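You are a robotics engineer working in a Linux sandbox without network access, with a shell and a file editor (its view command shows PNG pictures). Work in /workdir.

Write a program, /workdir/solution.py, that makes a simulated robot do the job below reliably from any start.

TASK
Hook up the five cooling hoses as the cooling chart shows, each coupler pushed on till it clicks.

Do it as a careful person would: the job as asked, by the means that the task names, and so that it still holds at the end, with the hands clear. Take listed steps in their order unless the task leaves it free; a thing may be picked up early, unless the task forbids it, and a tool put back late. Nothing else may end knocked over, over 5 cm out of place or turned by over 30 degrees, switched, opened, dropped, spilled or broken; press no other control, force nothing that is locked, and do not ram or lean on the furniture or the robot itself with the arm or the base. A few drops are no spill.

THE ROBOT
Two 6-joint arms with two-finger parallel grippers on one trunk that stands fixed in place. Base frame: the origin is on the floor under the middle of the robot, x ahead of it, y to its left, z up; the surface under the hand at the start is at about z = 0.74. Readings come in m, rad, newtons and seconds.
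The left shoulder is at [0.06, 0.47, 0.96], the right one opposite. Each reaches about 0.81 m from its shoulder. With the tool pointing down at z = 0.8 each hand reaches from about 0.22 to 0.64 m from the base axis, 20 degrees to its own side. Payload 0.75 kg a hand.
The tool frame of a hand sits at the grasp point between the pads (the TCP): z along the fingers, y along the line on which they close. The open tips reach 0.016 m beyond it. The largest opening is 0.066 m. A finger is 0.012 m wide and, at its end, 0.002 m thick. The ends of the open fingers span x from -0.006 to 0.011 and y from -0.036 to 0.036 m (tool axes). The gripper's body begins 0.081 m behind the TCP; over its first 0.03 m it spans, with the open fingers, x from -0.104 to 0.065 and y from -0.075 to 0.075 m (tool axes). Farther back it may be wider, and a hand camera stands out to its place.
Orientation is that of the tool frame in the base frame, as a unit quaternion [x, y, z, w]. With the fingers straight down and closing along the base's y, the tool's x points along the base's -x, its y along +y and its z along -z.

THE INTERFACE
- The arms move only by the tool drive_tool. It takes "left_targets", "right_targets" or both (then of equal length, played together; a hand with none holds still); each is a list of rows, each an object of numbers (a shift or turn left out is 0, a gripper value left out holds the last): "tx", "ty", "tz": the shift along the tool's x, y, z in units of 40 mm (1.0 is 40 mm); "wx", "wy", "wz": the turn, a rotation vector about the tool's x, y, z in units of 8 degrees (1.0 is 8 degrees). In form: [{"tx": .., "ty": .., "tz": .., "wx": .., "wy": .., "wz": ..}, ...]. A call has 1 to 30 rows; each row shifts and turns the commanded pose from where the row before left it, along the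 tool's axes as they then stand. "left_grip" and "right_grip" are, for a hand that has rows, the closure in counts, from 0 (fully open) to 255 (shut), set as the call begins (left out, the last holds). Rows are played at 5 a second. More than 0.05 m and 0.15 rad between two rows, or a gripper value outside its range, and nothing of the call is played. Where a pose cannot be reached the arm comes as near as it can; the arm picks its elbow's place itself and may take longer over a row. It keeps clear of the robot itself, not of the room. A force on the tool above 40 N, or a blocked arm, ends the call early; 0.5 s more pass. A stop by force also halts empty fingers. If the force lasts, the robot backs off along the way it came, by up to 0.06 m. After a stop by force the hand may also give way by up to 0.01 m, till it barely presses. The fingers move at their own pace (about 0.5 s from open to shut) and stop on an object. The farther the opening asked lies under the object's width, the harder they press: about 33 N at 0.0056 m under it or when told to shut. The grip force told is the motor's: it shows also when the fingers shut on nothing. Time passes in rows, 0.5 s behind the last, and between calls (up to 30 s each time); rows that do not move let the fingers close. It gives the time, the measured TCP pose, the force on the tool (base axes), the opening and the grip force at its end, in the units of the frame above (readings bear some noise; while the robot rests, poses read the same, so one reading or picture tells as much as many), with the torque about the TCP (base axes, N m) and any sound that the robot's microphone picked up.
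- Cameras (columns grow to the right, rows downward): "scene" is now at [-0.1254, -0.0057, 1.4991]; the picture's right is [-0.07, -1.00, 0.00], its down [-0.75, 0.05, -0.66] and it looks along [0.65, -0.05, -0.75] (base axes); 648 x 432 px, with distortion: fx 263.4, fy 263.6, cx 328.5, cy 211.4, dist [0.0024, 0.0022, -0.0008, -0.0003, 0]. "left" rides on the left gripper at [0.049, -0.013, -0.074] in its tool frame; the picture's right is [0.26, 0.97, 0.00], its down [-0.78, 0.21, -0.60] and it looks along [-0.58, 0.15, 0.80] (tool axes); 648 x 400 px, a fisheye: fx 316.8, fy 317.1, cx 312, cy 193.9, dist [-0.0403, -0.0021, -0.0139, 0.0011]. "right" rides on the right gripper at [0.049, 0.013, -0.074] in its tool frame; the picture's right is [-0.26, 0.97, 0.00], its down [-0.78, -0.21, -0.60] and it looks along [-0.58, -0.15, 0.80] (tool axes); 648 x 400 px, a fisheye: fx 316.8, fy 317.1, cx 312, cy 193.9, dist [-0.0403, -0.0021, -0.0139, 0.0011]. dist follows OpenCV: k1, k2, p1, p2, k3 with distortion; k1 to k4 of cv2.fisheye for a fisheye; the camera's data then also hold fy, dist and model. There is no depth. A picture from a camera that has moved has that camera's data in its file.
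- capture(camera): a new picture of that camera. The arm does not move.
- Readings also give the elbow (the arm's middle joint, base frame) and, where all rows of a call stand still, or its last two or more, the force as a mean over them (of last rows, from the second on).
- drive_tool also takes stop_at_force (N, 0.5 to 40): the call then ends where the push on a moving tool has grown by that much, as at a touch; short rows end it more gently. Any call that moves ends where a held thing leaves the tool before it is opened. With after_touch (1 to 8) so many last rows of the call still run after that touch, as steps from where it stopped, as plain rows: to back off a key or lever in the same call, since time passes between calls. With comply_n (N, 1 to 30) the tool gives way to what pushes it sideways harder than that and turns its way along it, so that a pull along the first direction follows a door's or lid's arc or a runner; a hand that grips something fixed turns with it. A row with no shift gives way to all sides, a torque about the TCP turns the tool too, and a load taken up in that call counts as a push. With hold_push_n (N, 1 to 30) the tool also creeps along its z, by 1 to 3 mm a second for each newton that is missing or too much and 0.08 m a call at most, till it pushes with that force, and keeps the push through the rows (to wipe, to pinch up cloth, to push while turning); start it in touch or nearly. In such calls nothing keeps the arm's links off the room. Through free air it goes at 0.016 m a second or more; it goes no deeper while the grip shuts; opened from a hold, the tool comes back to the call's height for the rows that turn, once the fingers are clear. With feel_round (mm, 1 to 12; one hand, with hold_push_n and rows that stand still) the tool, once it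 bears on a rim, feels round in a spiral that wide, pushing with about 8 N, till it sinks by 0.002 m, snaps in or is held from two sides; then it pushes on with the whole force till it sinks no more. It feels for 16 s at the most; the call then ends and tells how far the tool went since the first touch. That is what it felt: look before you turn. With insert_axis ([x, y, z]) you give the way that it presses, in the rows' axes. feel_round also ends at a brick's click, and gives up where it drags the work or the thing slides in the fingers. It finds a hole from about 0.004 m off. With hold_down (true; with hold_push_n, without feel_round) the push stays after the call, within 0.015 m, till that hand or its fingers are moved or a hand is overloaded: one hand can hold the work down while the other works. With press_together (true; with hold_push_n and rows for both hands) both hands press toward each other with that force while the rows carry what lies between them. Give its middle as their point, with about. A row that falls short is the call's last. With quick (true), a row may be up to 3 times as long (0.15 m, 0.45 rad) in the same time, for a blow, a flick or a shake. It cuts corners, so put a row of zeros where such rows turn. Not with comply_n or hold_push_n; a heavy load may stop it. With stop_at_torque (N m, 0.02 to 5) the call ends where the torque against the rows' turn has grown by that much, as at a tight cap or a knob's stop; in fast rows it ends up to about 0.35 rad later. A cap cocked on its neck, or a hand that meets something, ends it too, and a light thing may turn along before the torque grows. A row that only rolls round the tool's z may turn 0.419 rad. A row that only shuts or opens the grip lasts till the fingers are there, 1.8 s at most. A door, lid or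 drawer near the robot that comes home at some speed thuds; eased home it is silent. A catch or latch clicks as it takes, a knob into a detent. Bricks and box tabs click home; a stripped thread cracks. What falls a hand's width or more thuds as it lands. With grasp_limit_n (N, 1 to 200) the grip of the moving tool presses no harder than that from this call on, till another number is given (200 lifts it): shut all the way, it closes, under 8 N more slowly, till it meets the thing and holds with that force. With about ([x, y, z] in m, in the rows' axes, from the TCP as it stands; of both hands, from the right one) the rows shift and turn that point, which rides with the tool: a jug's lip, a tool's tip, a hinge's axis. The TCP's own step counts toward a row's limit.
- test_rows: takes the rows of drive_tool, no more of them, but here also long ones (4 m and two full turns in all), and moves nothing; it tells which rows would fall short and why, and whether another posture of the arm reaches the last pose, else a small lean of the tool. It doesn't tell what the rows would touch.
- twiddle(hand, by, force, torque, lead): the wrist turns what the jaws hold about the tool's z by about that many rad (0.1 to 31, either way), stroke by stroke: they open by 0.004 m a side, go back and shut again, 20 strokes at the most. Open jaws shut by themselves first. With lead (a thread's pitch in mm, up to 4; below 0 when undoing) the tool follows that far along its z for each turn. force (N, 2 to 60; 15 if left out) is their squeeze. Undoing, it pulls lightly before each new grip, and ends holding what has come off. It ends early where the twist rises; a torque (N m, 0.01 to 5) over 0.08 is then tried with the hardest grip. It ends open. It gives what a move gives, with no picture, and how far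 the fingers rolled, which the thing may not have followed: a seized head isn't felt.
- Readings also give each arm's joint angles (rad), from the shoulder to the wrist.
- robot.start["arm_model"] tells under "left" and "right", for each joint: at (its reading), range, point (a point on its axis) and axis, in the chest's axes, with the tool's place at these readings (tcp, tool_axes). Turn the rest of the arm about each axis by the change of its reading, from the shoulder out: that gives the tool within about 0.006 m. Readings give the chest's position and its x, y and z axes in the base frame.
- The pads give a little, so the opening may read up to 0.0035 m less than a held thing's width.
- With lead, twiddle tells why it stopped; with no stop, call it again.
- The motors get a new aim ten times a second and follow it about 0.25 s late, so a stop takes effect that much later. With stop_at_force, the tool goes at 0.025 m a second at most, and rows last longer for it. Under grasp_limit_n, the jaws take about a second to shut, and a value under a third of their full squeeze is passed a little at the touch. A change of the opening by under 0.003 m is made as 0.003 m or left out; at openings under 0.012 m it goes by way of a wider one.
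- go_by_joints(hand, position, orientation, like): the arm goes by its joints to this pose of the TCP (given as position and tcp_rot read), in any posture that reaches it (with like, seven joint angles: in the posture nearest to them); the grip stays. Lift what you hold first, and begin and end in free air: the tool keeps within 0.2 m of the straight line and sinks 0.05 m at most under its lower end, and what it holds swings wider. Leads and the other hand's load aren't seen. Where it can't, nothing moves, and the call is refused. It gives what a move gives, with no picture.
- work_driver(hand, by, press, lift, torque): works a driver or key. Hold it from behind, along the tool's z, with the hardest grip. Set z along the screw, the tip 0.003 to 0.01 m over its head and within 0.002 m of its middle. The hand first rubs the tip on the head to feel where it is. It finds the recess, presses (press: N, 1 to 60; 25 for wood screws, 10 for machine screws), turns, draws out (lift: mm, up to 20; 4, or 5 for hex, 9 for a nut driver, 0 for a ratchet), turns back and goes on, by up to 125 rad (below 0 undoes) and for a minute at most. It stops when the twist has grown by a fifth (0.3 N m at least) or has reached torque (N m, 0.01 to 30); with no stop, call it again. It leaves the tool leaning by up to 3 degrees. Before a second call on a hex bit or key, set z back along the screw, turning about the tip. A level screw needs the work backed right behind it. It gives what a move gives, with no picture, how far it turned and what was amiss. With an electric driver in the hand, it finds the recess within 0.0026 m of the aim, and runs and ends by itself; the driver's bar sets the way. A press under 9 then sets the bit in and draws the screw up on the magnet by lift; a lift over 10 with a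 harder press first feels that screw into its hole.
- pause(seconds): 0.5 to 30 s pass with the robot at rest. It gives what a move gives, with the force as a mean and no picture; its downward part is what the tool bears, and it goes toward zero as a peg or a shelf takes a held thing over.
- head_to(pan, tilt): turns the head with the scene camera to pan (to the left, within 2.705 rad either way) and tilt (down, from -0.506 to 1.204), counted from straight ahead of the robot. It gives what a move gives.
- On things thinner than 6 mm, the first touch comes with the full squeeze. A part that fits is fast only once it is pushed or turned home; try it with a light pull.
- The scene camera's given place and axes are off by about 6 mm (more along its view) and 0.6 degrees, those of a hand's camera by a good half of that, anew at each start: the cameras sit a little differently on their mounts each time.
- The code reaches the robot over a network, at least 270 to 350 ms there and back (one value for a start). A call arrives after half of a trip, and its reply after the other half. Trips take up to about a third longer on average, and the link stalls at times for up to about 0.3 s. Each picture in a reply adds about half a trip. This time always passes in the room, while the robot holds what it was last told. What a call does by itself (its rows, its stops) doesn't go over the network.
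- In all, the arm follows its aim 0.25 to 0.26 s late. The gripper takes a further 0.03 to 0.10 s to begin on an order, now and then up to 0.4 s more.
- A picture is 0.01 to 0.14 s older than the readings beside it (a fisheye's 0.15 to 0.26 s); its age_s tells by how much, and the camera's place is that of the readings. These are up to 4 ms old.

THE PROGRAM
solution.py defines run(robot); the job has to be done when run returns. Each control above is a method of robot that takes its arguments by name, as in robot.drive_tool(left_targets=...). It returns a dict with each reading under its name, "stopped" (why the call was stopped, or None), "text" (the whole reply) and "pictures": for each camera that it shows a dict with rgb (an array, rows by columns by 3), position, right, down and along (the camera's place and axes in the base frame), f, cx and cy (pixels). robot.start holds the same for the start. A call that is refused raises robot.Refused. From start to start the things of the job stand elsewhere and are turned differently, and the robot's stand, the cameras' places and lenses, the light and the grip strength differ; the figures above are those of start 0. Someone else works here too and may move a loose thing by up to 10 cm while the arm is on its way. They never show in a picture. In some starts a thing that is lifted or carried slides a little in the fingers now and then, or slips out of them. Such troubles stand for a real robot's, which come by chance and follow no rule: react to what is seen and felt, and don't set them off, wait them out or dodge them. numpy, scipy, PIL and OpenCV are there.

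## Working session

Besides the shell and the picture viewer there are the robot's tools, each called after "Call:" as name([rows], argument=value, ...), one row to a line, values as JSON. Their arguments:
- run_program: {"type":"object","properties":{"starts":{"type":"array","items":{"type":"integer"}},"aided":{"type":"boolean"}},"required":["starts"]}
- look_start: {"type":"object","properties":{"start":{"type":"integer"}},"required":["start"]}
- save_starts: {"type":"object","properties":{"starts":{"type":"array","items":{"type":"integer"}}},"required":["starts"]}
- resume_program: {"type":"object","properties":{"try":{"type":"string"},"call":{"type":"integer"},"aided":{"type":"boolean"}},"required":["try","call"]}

Start 0 reads:
time_s: 0.0
left_position: [0.3741, 0.3516, 1.0778]
left_tcp_rot: [0.001, 1.0, 0.003, -0.01]
left_wrist_force: [0.4, -0.1, 0.3]
left_wrist_torque: [0.02, 0.0, 0.01]
left_finger_gap: 0.0659
left_gripper_force: 0.2
left_joint angles: [0.361, -0.065, 0.0, 1.588, 0.0, 1.639, 0.358]
left_elbow: [0.098, 0.456, 1.263]
right_position: [0.3473, -0.0541, 1.0224]
right_tcp_rot: [-0.004, 1.0, -0.01, -0.008]
right_wrist_force: [0.3, -0.1, -0.1]
right_wrist_torque: [0.02, 0.01, 0.01]
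right_finger_gap: 0.0659
right_gripper_force: 0.0
right_joint angles: [0.965, 0.578, 0.0, 0.85, 0.002, 1.738, 0.956]
right_elbow: [0.1819, -0.2941, 1.1789]
chest position: [-0.0, 0.0001, 0.96]
chest axes: [[1.0, 0.0, 0.0], [0.0, 1.0, 0.0], [0.0, 0.0, 1.0]]
head pan, tilt: [-0.07, 0.855]
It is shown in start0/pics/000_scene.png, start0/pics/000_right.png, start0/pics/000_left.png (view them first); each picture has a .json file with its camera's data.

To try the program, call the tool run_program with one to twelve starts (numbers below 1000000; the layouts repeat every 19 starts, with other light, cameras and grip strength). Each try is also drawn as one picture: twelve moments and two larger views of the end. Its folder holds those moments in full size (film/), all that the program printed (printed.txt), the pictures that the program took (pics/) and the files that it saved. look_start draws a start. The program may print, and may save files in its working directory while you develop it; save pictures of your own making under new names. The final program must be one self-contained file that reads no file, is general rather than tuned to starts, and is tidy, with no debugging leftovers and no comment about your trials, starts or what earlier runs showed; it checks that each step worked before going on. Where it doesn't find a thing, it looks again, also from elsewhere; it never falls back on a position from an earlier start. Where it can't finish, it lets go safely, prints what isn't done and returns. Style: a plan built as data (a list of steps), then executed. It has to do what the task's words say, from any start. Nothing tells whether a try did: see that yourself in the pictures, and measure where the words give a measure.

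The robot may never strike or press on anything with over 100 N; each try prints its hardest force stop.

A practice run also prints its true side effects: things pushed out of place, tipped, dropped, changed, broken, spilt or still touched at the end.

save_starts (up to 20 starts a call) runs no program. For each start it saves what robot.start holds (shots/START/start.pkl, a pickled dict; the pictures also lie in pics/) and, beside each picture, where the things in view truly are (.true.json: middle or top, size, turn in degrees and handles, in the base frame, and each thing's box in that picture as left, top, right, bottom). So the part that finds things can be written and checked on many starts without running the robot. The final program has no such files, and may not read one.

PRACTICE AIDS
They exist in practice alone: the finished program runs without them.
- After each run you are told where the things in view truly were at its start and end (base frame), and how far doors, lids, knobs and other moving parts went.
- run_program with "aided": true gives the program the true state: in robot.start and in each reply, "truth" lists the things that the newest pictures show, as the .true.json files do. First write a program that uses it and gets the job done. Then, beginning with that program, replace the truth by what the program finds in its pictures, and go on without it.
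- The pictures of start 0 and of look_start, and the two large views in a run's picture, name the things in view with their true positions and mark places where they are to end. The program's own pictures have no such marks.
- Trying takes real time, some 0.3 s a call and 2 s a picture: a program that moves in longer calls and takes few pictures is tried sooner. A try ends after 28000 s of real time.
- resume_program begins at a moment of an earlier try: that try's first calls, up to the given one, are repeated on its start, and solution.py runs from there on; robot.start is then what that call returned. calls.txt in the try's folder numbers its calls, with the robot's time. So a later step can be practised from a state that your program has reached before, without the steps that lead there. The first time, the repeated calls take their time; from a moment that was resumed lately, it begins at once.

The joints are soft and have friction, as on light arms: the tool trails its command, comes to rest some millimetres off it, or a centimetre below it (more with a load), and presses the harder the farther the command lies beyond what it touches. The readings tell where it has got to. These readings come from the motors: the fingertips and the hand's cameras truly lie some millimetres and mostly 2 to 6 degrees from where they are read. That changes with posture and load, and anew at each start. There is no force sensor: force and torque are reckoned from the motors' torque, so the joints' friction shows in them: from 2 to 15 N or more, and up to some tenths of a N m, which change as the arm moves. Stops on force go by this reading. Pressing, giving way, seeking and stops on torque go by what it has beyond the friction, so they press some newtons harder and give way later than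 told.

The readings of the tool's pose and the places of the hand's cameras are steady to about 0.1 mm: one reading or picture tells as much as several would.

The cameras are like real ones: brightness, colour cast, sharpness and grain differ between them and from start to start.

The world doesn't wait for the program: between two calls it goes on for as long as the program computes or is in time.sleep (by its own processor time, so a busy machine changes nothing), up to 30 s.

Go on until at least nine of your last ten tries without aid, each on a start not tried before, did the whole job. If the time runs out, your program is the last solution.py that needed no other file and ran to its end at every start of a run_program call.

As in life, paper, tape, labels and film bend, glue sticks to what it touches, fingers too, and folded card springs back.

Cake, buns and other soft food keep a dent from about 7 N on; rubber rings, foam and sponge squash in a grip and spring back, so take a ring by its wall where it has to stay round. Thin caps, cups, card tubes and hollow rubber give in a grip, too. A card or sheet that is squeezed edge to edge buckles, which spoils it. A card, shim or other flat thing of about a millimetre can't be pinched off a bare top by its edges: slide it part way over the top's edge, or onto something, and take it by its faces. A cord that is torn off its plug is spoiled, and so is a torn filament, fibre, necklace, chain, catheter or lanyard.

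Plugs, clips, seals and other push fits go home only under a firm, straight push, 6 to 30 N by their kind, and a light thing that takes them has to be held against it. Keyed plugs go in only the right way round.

```bash
cd /workdir; ls -laR . | head -50; cat start0/pics/*.json; nproc; free -g; python -V
```

```text
.:
total 16
drwxr-xr-x  4 agent agent 4096 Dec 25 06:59 .
drwxr-xr-x 22 root  root  4096 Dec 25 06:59 ..
drwxr-xr-x  2 agent agent 4096 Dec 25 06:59 pics
drwxr-xr-x  3 agent agent 4096 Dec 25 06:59 start0

./pics:
total 8
drwxr-xr-x 2 agent agent 4096 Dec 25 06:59 .
drwxr-xr-x 4 agent agent 4096 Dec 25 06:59 ..

./start0:
total 12
drwxr-xr-x 3 agent agent 4096 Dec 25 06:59 .
drwxr-xr-x 4 agent agent 4096 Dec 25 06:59 ..
drwxr-xr-x 2 agent agent 4096 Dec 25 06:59 pics

./start0/pics:
total 1128
drwxr-xr-x 2 agent agent   4096 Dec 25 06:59 .
drwxr-xr-x 3 agent agent   4096 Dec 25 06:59 ..
-rw-r--r-- 1 agent agent    274 Jan  1  1970 000_left.json
-rw-r--r-- 1 agent agent 392003 Jan  1  1970 000_left.png
-rw-r--r-- 1 agent agent    277 Jan  1  1970 000_right.json
-rw-r--r-- 1 agent agent 351069 Jan  1  1970 000_right.png
-rw-r--r-- 1 agent agent    278 Jan  1  1970 000_scene.json
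-rw-r--r-- 1 agent agent 386333 Jan  1  1970 000_scene.png
{"position": [0.3271, 0.3386, 1.1521], "right": [-0.2551, 0.9669, 0.011], "down": [0.7872, 0.2011, 0.583], "along": [0.5615, 0.1573, -0.8124], "f": 316.8, "cx": 312.0, "cy": 193.9, "fy": 317.1, "dist": [-0.0403, -0.0021, -0.0139, 0.0011], "model": "fisheye", "age_s": 0.206}{"position": [0.3005, -0.0397, 1.0965], "right": [0.247, 0.9687, -0.0226], "down": [0.7867, -0.1868, 0.5884], "along": [0.5658, -0.163, -0.8083], "f": 316.8, "cx": 312.0, "cy": 193.9, "fy": 317.1, "dist": [-0.0403, -0.0021, -0.0139, 0.0011], "model": "fisheye", "age_s": 0.174}{"position": [-0.1254, -0.0057, 1.4991], "right": [-0.0702, -0.9975, 0.0], "down": [-0.7529, 0.053, -0.656], "along": [0.6544, -0.0461, -0.7548], "f": 263.4, "cx": 328.5, "cy": 211.4, "fy": 263.6, "dist": [0.0024, 0.0022, -0.0008, -0.0003, 0], "model": "radial", "age_s": 0.047}2
               total        used        free      shared  buff/cache   available
Mem:               3           0           3           0           0           3
Swap:              0           0           0
Python 3.13.15
```

View /workdir/start0/pics/000_scene.png

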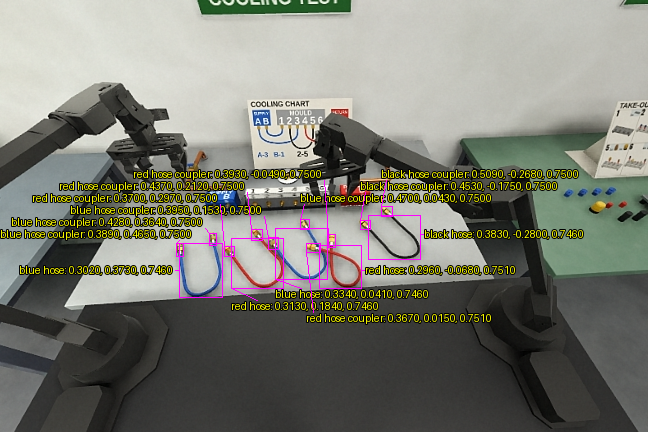

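View /workdir/start0/pics/000_right.png

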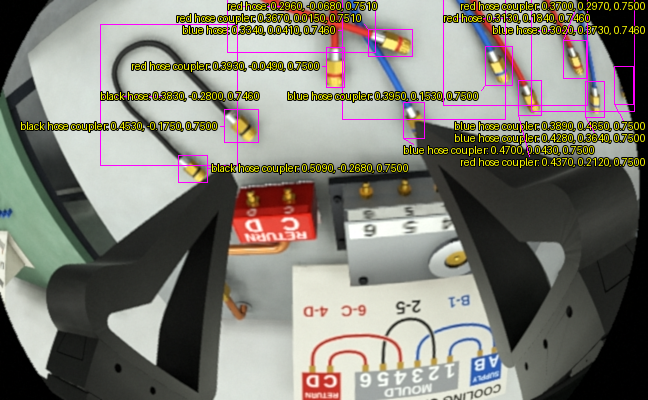

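View /workdir/start0/pics/000_left.png

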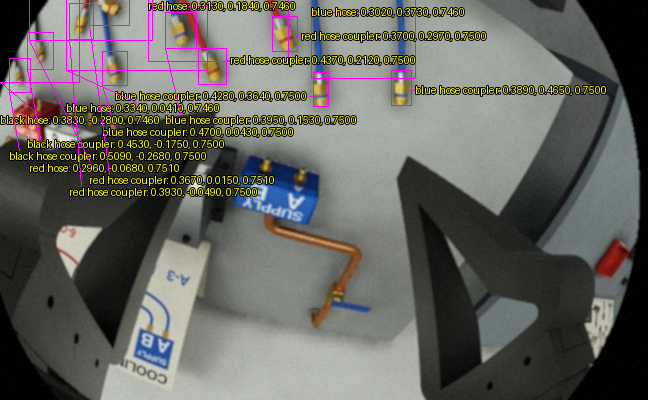

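Call:
save_starts(starts=[0,1,2,3,4,5,6,7,8,9,10,11,12,13,14,15,16,17,18])

```text
shots/0: start.pkl, pics/000_scene.true.json, pics/000_right.true.json, pics/000_left.true.json
shots/1: start.pkl, pics/000_scene.true.json, pics/000_right.true.json, pics/000_left.true.json
shots/2: start.pkl, pics/000_scene.true.json, pics/000_right.true.json, pics/000_left.true.json
shots/3: start.pkl, pics/000_scene.true.json, pics/000_right.true.json, pics/000_left.true.json
shots/4: start.pkl, pics/000_scene.true.json, pics/000_right.true.json, pics/000_left.true.json
shots/5: start.pkl, pics/000_scene.true.json, pics/000_right.true.json, pics/000_left.true.json
shots/6: start.pkl, pics/000_scene.true.json, pics/000_right.true.json, pics/000_left.true.json
shots/7: start.pkl, pics/000_scene.true.json, pics/000_right.true.json, pics/000_left.true.json
shots/8: start.pkl, pics/000_scene.true.json, pics/000_right.true.json, pics/000_left.true.json
shots/9: start.pkl, pics/000_scene.true.json, pics/000_right.true.json, pics/000_left.true.json
shots/10: start.pkl, pics/000_scene.true.json, pics/000_right.true.json, pics/000_left.true.json
shots/11: start.pkl, pics/000_scene.true.json, pics/000_right.true.json, pics/000_left.true.json
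shots/12: start.pkl, pics/000_scene.true.json, pics/000_right.true.json, pics/000_left.true.json
shots/13: start.pkl, pics/000_scene.true.json, pics/000_right.true.json, pics/000_left.true.json
shots/14: start.pkl, pics/000_scene.true.json, pics/000_right.true.json, pics/000_left.true.json
shots/15: start.pkl, pics/000_scene.true.json, pics/000_right.true.json, pics/000_left.true.json
shots/16: start.pkl, pics/000_scene.true.json, pics/000_right.true.json, pics/000_left.true.json
shots/17: start.pkl, pics/000_scene.true.json, pics/000_right.true.json, pics/000_left.true.json
shots/18: start.pkl, pics/000_scene.true.json, pics/000_right.true.json, pics/000_left.true.json
```

Call:
look_start(start=1)

```text
time_s: 0.0
left_position: [0.378, 0.1772, 0.9918]
left_tcp_rot: [0.002, 1.0, 0.007, -0.009]
left_wrist_force: [0.0, 0.8, -0.2]
left_wrist_torque: [0.01, 0.04, 0.04]
left_finger_gap: 0.066
left_gripper_force: 0.0
left_joint angles: [0.744, 0.278, 0.0, 1.429, 0.002, 1.457, 0.74]
left_elbow: [0.1628, 0.3759, 1.2319]
right_position: [0.3311, -0.1223, 1.036]
right_tcp_rot: [-0.002, 1.0, -0.009, -0.007]
right_wrist_force: [-0.1, -1.4, -0.2]
right_wrist_torque: [0.04, -0.05, 0.01]
right_finger_gap: 0.066
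right_gripper_force: 0.1
right_joint angles: [0.908, 0.3, 0.0, 1.248, 0.0, 1.616, 0.904]
right_elbow: [0.1501, -0.3551, 1.2289]
chest position: [0.0001, -0.0001, 0.96]
chest axes: [[1.0, 0.0, 0.0], [0.0, 1.0, 0.0], [0.0, 0.0, 1.0]]
head pan, tilt: [-0.14, 0.958]
pictures: runs/002_start1/pics/000_scene.png, runs/002_start1/pics/000_right.png, runs/002_start1/pics/000_left.png
```

```bash
cd /workdir; ls shots/0 shots/0/pics; cat shots/0/pics/000_scene.true.json; python -c "
import pickle
d=pickle.load(open('shots/0/start.pkl','rb'))
for k,v in d.items():
    if k=='pictures':
        for c,p in v.items(): print(c,{a:(b.shape if hasattr(b,'shape') and a=='rgb' else b) for a,b in p.items()})
    else: print(k,v)
"; pip list 2>/dev/null
```

```text
shots/0:
pics
start.pkl

shots/0/pics:
000_left.json
000_left.png
000_left.true.json
000_right.json
000_right.png
000_right.true.json
000_scene.json
000_scene.png
000_scene.true.json
{"time_s": 0.0, "things": [{"name": "blue hose", "centre": [0.302, 0.373, 0.746], "corners": [[0.23, 0.384, 0.744], [0.256, 0.318, 0.744], [0.41, 0.357, 0.75], [0.371, 0.458, 0.75]], "top_z": 0.75, "box": [179, 243, 222, 297]}, {"name": "blue hose coupler", "centre": [0.389, 0.465, 0.75], "size": [0.022, 0.019, 0.044], "yaw": -69.0, "tilt": 90, "foot_top_z": [0.74, 0.759], "box": [176, 243, 183, 256]}, {"name": "blue hose coupler", "centre": [0.428, 0.364, 0.75], "size": [0.022, 0.019, 0.044], "yaw": -69.0, "tilt": 90, "foot_top_z": [0.74, 0.759], "box": [209, 233, 216, 245]}, {"name": "blue hose", "centre": [0.334, 0.041, 0.746], "corners": [[0.263, 0.047, 0.744], [0.302, -0.021, 0.744], [0.452, 0.035, 0.75], [0.378, 0.142, 0.75]], "top_z": 0.75, "box": [275, 228, 327, 279]}, {"name": "blue hose coupler", "centre": [0.395, 0.153, 0.75], "size": [0.022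, 0.019, 0.044], "yaw": -58.0, "tilt": 90, "foot_top_z": [0.74, 0.759], "box": [268, 237, 278, 249]}, {"name": "blue hose coupler", "centre": [0.47, 0.043, 0.75], "size": [0.022, 0.019, 0.044], "yaw": -66.0, "tilt": 90, "foot_top_z": [0.74, 0.759], "box": [300, 219, 309, 229]}, {"name": "black hose", "centre": [0.383, -0.28, 0.746], "corners": [[0.315, -0.273, 0.744], [0.347, -0.343, 0.744], [0.492, -0.278, 0.75], [0.436, -0.185, 0.75]], "top_z": 0.75, "box": [368, 215, 420, 259]}, {"name": "black hose coupler", "centre": [0.453, -0.175, 0.75], "size": [0.022, 0.019, 0.044], "yaw": -59.0, "tilt": 90, "foot_top_z": [0.74, 0.759], "box": [360, 220, 370, 229]}, {"name": "black hose coupler", "centre": [0.509, -0.268, 0.75], "size": [0.022, 0.019, 0.044], "yaw": -59.0, "tilt": 90, "foot_top_z": [0.74, 0.759], "box": [381, 206, 392, 216]}, {"name": "red hose", "centre": [0.313, 0.184, 0.746], "corners": [[0.242, 0.173, 0.744], [0.296, 0.117, 0.744], [0.421, 0.2, 0.75], [0.354, 0.285, 0.75]], "top_z": 0.75, "box": [231, 238, 283, 288]}, {"name": "red hose coupler", "centre": [0.37, 0.297, 0.75], "size": [0.022, 0.019, 0.044], "yaw": -53.0, "tilt": 90, "foot_top_z": [0.74, 0.759], "box": [224, 246, 234, 256]}, {"name": "red hose coupler", "centre": [0.437, 0.212, 0.75], "size": [0.022, 0.019, 0.044], "yaw": -54.0, "tilt": 90, "foot_top_z": [0.74, 0.759], "box": [251, 229, 262, 240]}, {"name": "red hose", "centre": [0.296, -0.068, 0.751], "corners": [[0.231, -0.067, 0.744], [0.256, -0.127, 0.75], [0.374, -0.046, 0.749], [0.359, -0.003, 0.753]], "top_z": 0.76, "box": [319, 245, 361, 288]}, {"name": "red hose coupler", "centre": [0.367, 0.015, 0.751], "size": [0.022, 0.019, 0.044], "yaw": 158.0, "tilt": 85, "foot_top_z": [0.737, 0.766], "box": [306, 243, 320, 252]}, {"name": "red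 hose coupler", "centre": [0.393, -0.049, 0.75], "size": [0.022, 0.019, 0.044], "yaw": 83.0, "tilt": 92, "foot_top_z": [0.739, 0.76], "box": [328, 234, 335, 247]}]}stopped None
text time_s: 0.0
left_position: [0.3741, 0.3516, 1.0778]
left_tcp_rot: [0.001, 1.0, 0.003, -0.01]
left_wrist_force: [0.4, -0.1, 0.3]
left_wrist_torque: [0.02, 0.0, 0.01]
left_finger_gap: 0.0659
left_gripper_force: 0.2
left_joint angles: [0.361, -0.065, 0.0, 1.588, 0.0, 1.639, 0.358]
left_elbow: [0.098, 0.456, 1.263]
right_position: [0.3473, -0.0541, 1.0224]
right_tcp_rot: [-0.004, 1.0, -0.01, -0.008]
right_wrist_force: [0.3, -0.1, -0.1]
right_wrist_torque: [0.02, 0.01, 0.01]
right_finger_gap: 0.0659
right_gripper_force: 0.0
right_joint angles: [0.965, 0.578, 0.0, 0.85, 0.002, 1.738, 0.956]
right_elbow: [0.1819, -0.2941, 1.1789]
chest position: [-0.0, 0.0001, 0.96]
chest axes: [[1.0, 0.0, 0.0], [0.0, 1.0, 0.0], [0.0, 0.0, 1.0]]
head pan, tilt: [-0.07, 0.855]
time_s 0.0
left_position [0.3741, 0.3516, 1.0778]
left_tcp_rot [0.001, 1.0, 0.003, -0.01]
left_wrist_force [0.4, -0.1, 0.3]
left_wrist_torque [0.02, 0.0, 0.01]
left_finger_gap 0.0659
left_gripper_force 0.2
left_joint angles [0.361, -0.065, 0.0, 1.588, 0.0, 1.639, 0.358]
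left_elbow [0.098, 0.456, 1.263]
right_position [0.3473, -0.0541, 1.0224]
right_tcp_rot [-0.004, 1.0, -0.01, -0.008]
right_wrist_force [0.3, -0.1, -0.1]
right_wrist_torque [0.02, 0.01, 0.01]
right_finger_gap 0.0659
right_gripper_force 0.0
right_joint angles [0.965, 0.578, 0.0, 0.85, 0.002, 1.738, 0.956]
right_elbow [0.1819, -0.2941, 1.1789]
chest position [-0.0, 0.0001, 0.96]
chest axes [[1.0, 0.0, 0.0], [0.0, 1.0, 0.0], [0.0, 0.0, 1.0]]
head pan, tilt [-0.07, 0.855]
scene {'position': array([-0.1254, -0.0057,  1.4991]), 'right': array([-0.0702, -0.9975,  0.    ]), 'down': array([-0.7529,  0.053 , -0.656 ]), 'along': array([ 0.6544, -0.0461, -0.7548]), 'f': 263.4, 'cx': 328.5, 'cy': 211.4, 'fy': 263.6, 'dist': array([ 0.0024,  0.0022, -0.0008, -0.0003,  0.    ]), 'model': 'radial', 'age_s': 0.047, 'rgb': (432, 648, 3)}
right {'position': array([ 0.3005, -0.0397,  1.0965]), 'right': array([ 0.247 ,  0.9687, -0.0226]), 'down': array([ 0.7867, -0.1868,  0.5884]), 'along': array([ 0.5658, -0.163 , -0.8083]), 'f': 316.8, 'cx': 312.0, 'cy': 193.9, 'fy': 317.1, 'dist': array([-0.0403, -0.0021, -0.0139,  0.0011]), 'model': 'fisheye', 'age_s': 0.174, 'rgb': (400, 648, 3)}
left {'position': array([0.3271, 0.3386, 1.1521]), 'right': array([-0.2551,  0.9669,  0.011 ]), 'down': array([0.7872, 0.2011, 0.583 ]), 'along': array([ 0.5615,  0.1573, -0.8124]), 'f': 316.8, 'cx': 312.0, 'cy': 193.9, 'fy': 317.1, 'dist': array([-0.0403, -0.0021, -0.0139,  0.0011]), 'model': 'fisheye', 'age_s': 0.206, 'rgb': (400, 648, 3)}
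arm_model {'left': {'at': [0.36059, -0.06458, 0.0, 1.5879, 0.00052, 1.63869, 0.35814], 'range': [[-3.05433, 3.05433], [-1.81514, 1.22173], [0.0, 0.0], [0.03491, 3.10669], [-3.05433, 3.05433], [-1.8326, 2.19911], [-3.05433, 3.05433]], 'point': [[0.06, 0.47, -0.048], [0.06, 0.47, 0.0], [0.06, 0.47, 0.0], [0.0975, 0.4559, 0.3032], [0.2844, 0.3854, 0.3127], [0.3779, 0.3501, 0.3174], [0.3759, 0.3508, 0.2127]], 'axis': [[0.0, 0.0, -1.0], [0.3528, 0.9357, 0.0], [0.0, 0.0, 0.0], [0.3528, 0.9357, 0.0], [-0.9346, 0.3524, -0.0474], [0.3529, 0.9357, -0.0005], [0.0193, -0.0068, 0.9998]], 'slides': [False, False, False, False, False, False, False], 'tcp': [0.3741, 0.3515, 0.1177], 'tool_axes': [[-0.9998, 0.0015, 0.0185], [0.0017, 1.0, 0.0067], [-0.0185, 0.0068, -0.9998]]}, 'right': {'at': [0.96534, 0.57718, 0.0, 0.8498, 0.00209, 1.73905, 0.95661], 'range': [[-3.05433, 3.05433], [-1.81514, 1.22173], [0.0, 0.0], [0.03491, 3.10669], [-3.05433, 3.05433], [-1.8326, 2.19911], [-3.05433, 3.05433]], 'point': [[0.06, -0.47, -0.0481], [0.06, -0.47, 0.0], [0.06, -0.47, 0.0], [0.1816, -0.2944, 0.2189], [0.2943, -0.1316, 0.2476], [0.3506, -0.0503, 0.2619], [0.3489, -0.0522, 0.1572]], 'axis': [[0.0, 0.0, 1.0], [-0.8222, 0.5692, 0.0], [0.0, 0.0, 0.0], [-0.8222, 0.5692, 0.0], [0.5633, 0.8137, 0.1433], [-0.8224, 0.5689, 0.0021], [-0.0156, -0.0189, -0.9997]], 'slides': [False, False, False, False, False, False, False], 'tcp': [0.3475, -0.054, 0.0622], 'tool_axes': [[-0.9999, -0.0081, 0.015], [-0.0084, 0.9998, -0.0188], [-0.0148, -0.0189, -0.9997]]}}
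```

View /workdir/runs/002_start1/pics/000_scene.png

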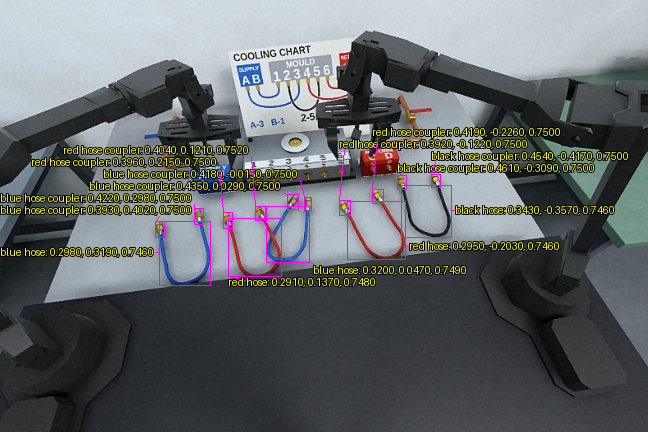

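```bash
cd /workdir; mkdir -p v; cat > montage.py <<'E'
import pickle,cv2,numpy as np
ims=[]
for s in range(19):
    d=pickle.load(open(f'shots/{s}/start.pkl','rb'))
    im=d['pictures']['scene']['rgb'].copy()
    cv2.putText(im,str(s),(10,30),0,1,(255,255,0),2)
    ims.append(im)
    p=d['pictures']['scene']
    print(s,p['position'],d['head pan, tilt'],p['f'],d['left_position'],d['right_position'],d['chest position'],d['arm_model']['left']['point'][1])
ims.append(ims[0]*0)
for k in range(0,20,4):
    m=np.vstack([np.hstack(ims[k:k+2]),np.hstack(ims[k+2:k+4])])
    cv2.imwrite(f'v/m{k//4}.png',cv2.resize(m[...,::-1],None,fx=1.4,fy=1.4,interpolation=cv2.INTER_CUBIC))
E
python montage.py
```

```text
0 [-0.1254 -0.0057  1.4991] [-0.07, 0.855] 263.4 [0.3741, 0.3516, 1.0778] [0.3473, -0.0541, 1.0224] [-0.0, 0.0001, 0.96] [0.06, 0.47, 0.0]
1 [-0.1321 -0.0106  1.4909] [-0.14, 0.958] 309.6 [0.378, 0.1772, 0.9918] [0.3311, -0.1223, 1.036] [0.0001, -0.0001, 0.96] [0.06, 0.47, 0.0]
2 [-0.1369  0.0091  1.4855] [0.129, 1.031] 322.4 [0.3405, 0.0942, 1.0355] [0.405, -0.2449, 1.0131] [0.0001, 0.0001, 0.96] [0.06, 0.47, 0.0]
3 [-1.323e-01 -1.000e-04  1.490e+00] [-0.002, 0.97] 296.2 [0.3167, 0.1586, 1.0591] [0.3223, -0.1434, 1.0396] [-0.0001, -0.0001, 0.96] [0.06, 0.47, 0.0]
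4 [-0.1235  0.0026  1.5018] [0.031, 0.822] 244.8 [0.3262, 0.1357, 1.0139] [0.3276, -0.1312, 0.9927] [0.0, -0.0001, 0.9601] [0.06, 0.47, 0.0]
5 [-0.1275 -0.0148  1.4979] [-0.183, 0.869] 311.6 [0.2704, 0.1038, 1.0698] [0.4001, -0.2248, 0.9922] [0.0001, 0.0001, 0.9599] [0.06, 0.47, 0.0]
6 [-0.143 -0.026  1.484] [-0.386, 1.054] 293.5 [0.3414, 0.0879, 0.9914] [0.3575, -0.2161, 1.0169] [0.0002, 0.0002, 0.96] [0.06, 0.47, 0.0]
7 [-0.1396  0.0112  1.4832] [0.166, 1.066] 284.2 [0.3487, 0.0515, 0.9905] [0.2989, -0.1904, 1.0827] [0.0, -0.0002, 0.96] [0.06, 0.47, 0.0]
8 [-0.1271  0.0103  1.4975] [0.129, 0.874] 342.8 [0.3183, 0.154, 1.0266] [0.337, -0.1023, 1.0242] [-0.0001, 0.0002, 0.96] [0.06, 0.47, 0.0]
9 [-0.1247  0.0092  1.5007] [0.112, 0.836] 265.4 [0.3437, 0.0809, 0.9907] [0.369, -0.1954, 1.0343] [-0.0001, 0.0002, 0.9599] [0.06, 0.47, 0.0]
10 [-0.1294 -0.0086  1.4941] [-0.11, 0.918] 268.3 [0.2873, 0.2084, 1.1225] [0.3422, -0.0828, 1.0339] [0.0001, 0.0002, 0.96] [0.06, 0.47, 0.0]
11 [-0.1326  0.0163  1.4916] [0.216, 0.949] 302.2 [0.3967, 0.2726, 1.0148] [0.3362, -0.1042, 1.0125] [-0.0, 0.0001, 0.96] [0.06, 0.47, 0.0]
12 [-1.3350e-01  9.0000e-04  1.4887e+00] [0.012, 0.99] 327.0 [0.3331, 0.118, 0.9917] [0.4135, -0.2963, 1.0502] [-0.0002, -0.0001, 0.96] [0.06, 0.47, 0.0]
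13 [-0.1314  0.0072  1.4915] [0.094, 0.951] 301.1 [0.4144, 0.3085, 1.0542] [0.3438, -0.0748, 0.9906] [0.0, 0.0001, 0.9599] [0.06, 0.47, 0.0]
14 [-0.1244  0.0116  1.5016] [0.14, 0.824] 300.0 [0.3198, 0.1528, 1.0598] [0.283, -0.0551, 1.0658] [0.0, -0.0002, 0.96] [0.06, 0.47, 0.0]
15 [-0.123  -0.0141  1.5046] [-0.166, 0.789] 342.0 [0.2819, 0.0648, 1.0557] [0.3373, -0.3086, 1.0854] [0.0003, 0.0002, 0.9602] [0.06, 0.47, 0.0]
16 [-0.1424  0.018   1.4821] [0.272, 1.082] 245.9 [0.296, 0.1949, 1.0899] [0.3466, -0.0568, 0.9906] [-0.0003, 0.0, 0.9601] [0.06, 0.47, 0.0]
17 [-0.1233 -0.0169  1.5049] [-0.201, 0.785] 292.2 [0.2866, 0.0399, 1.0511] [0.3002, -0.1878, 1.0838] [-0.0001, 0.0001, 0.9599] [0.06, 0.47, 0.0]
18 [-0.1351 -0.0085  1.4874] [-0.119, 1.007] 319.6 [0.2639, 0.1215, 1.0905] [0.317, -0.1559, 1.0359] [0.0, -0.0001, 0.96] [0.06, 0.47, 0.0]
```

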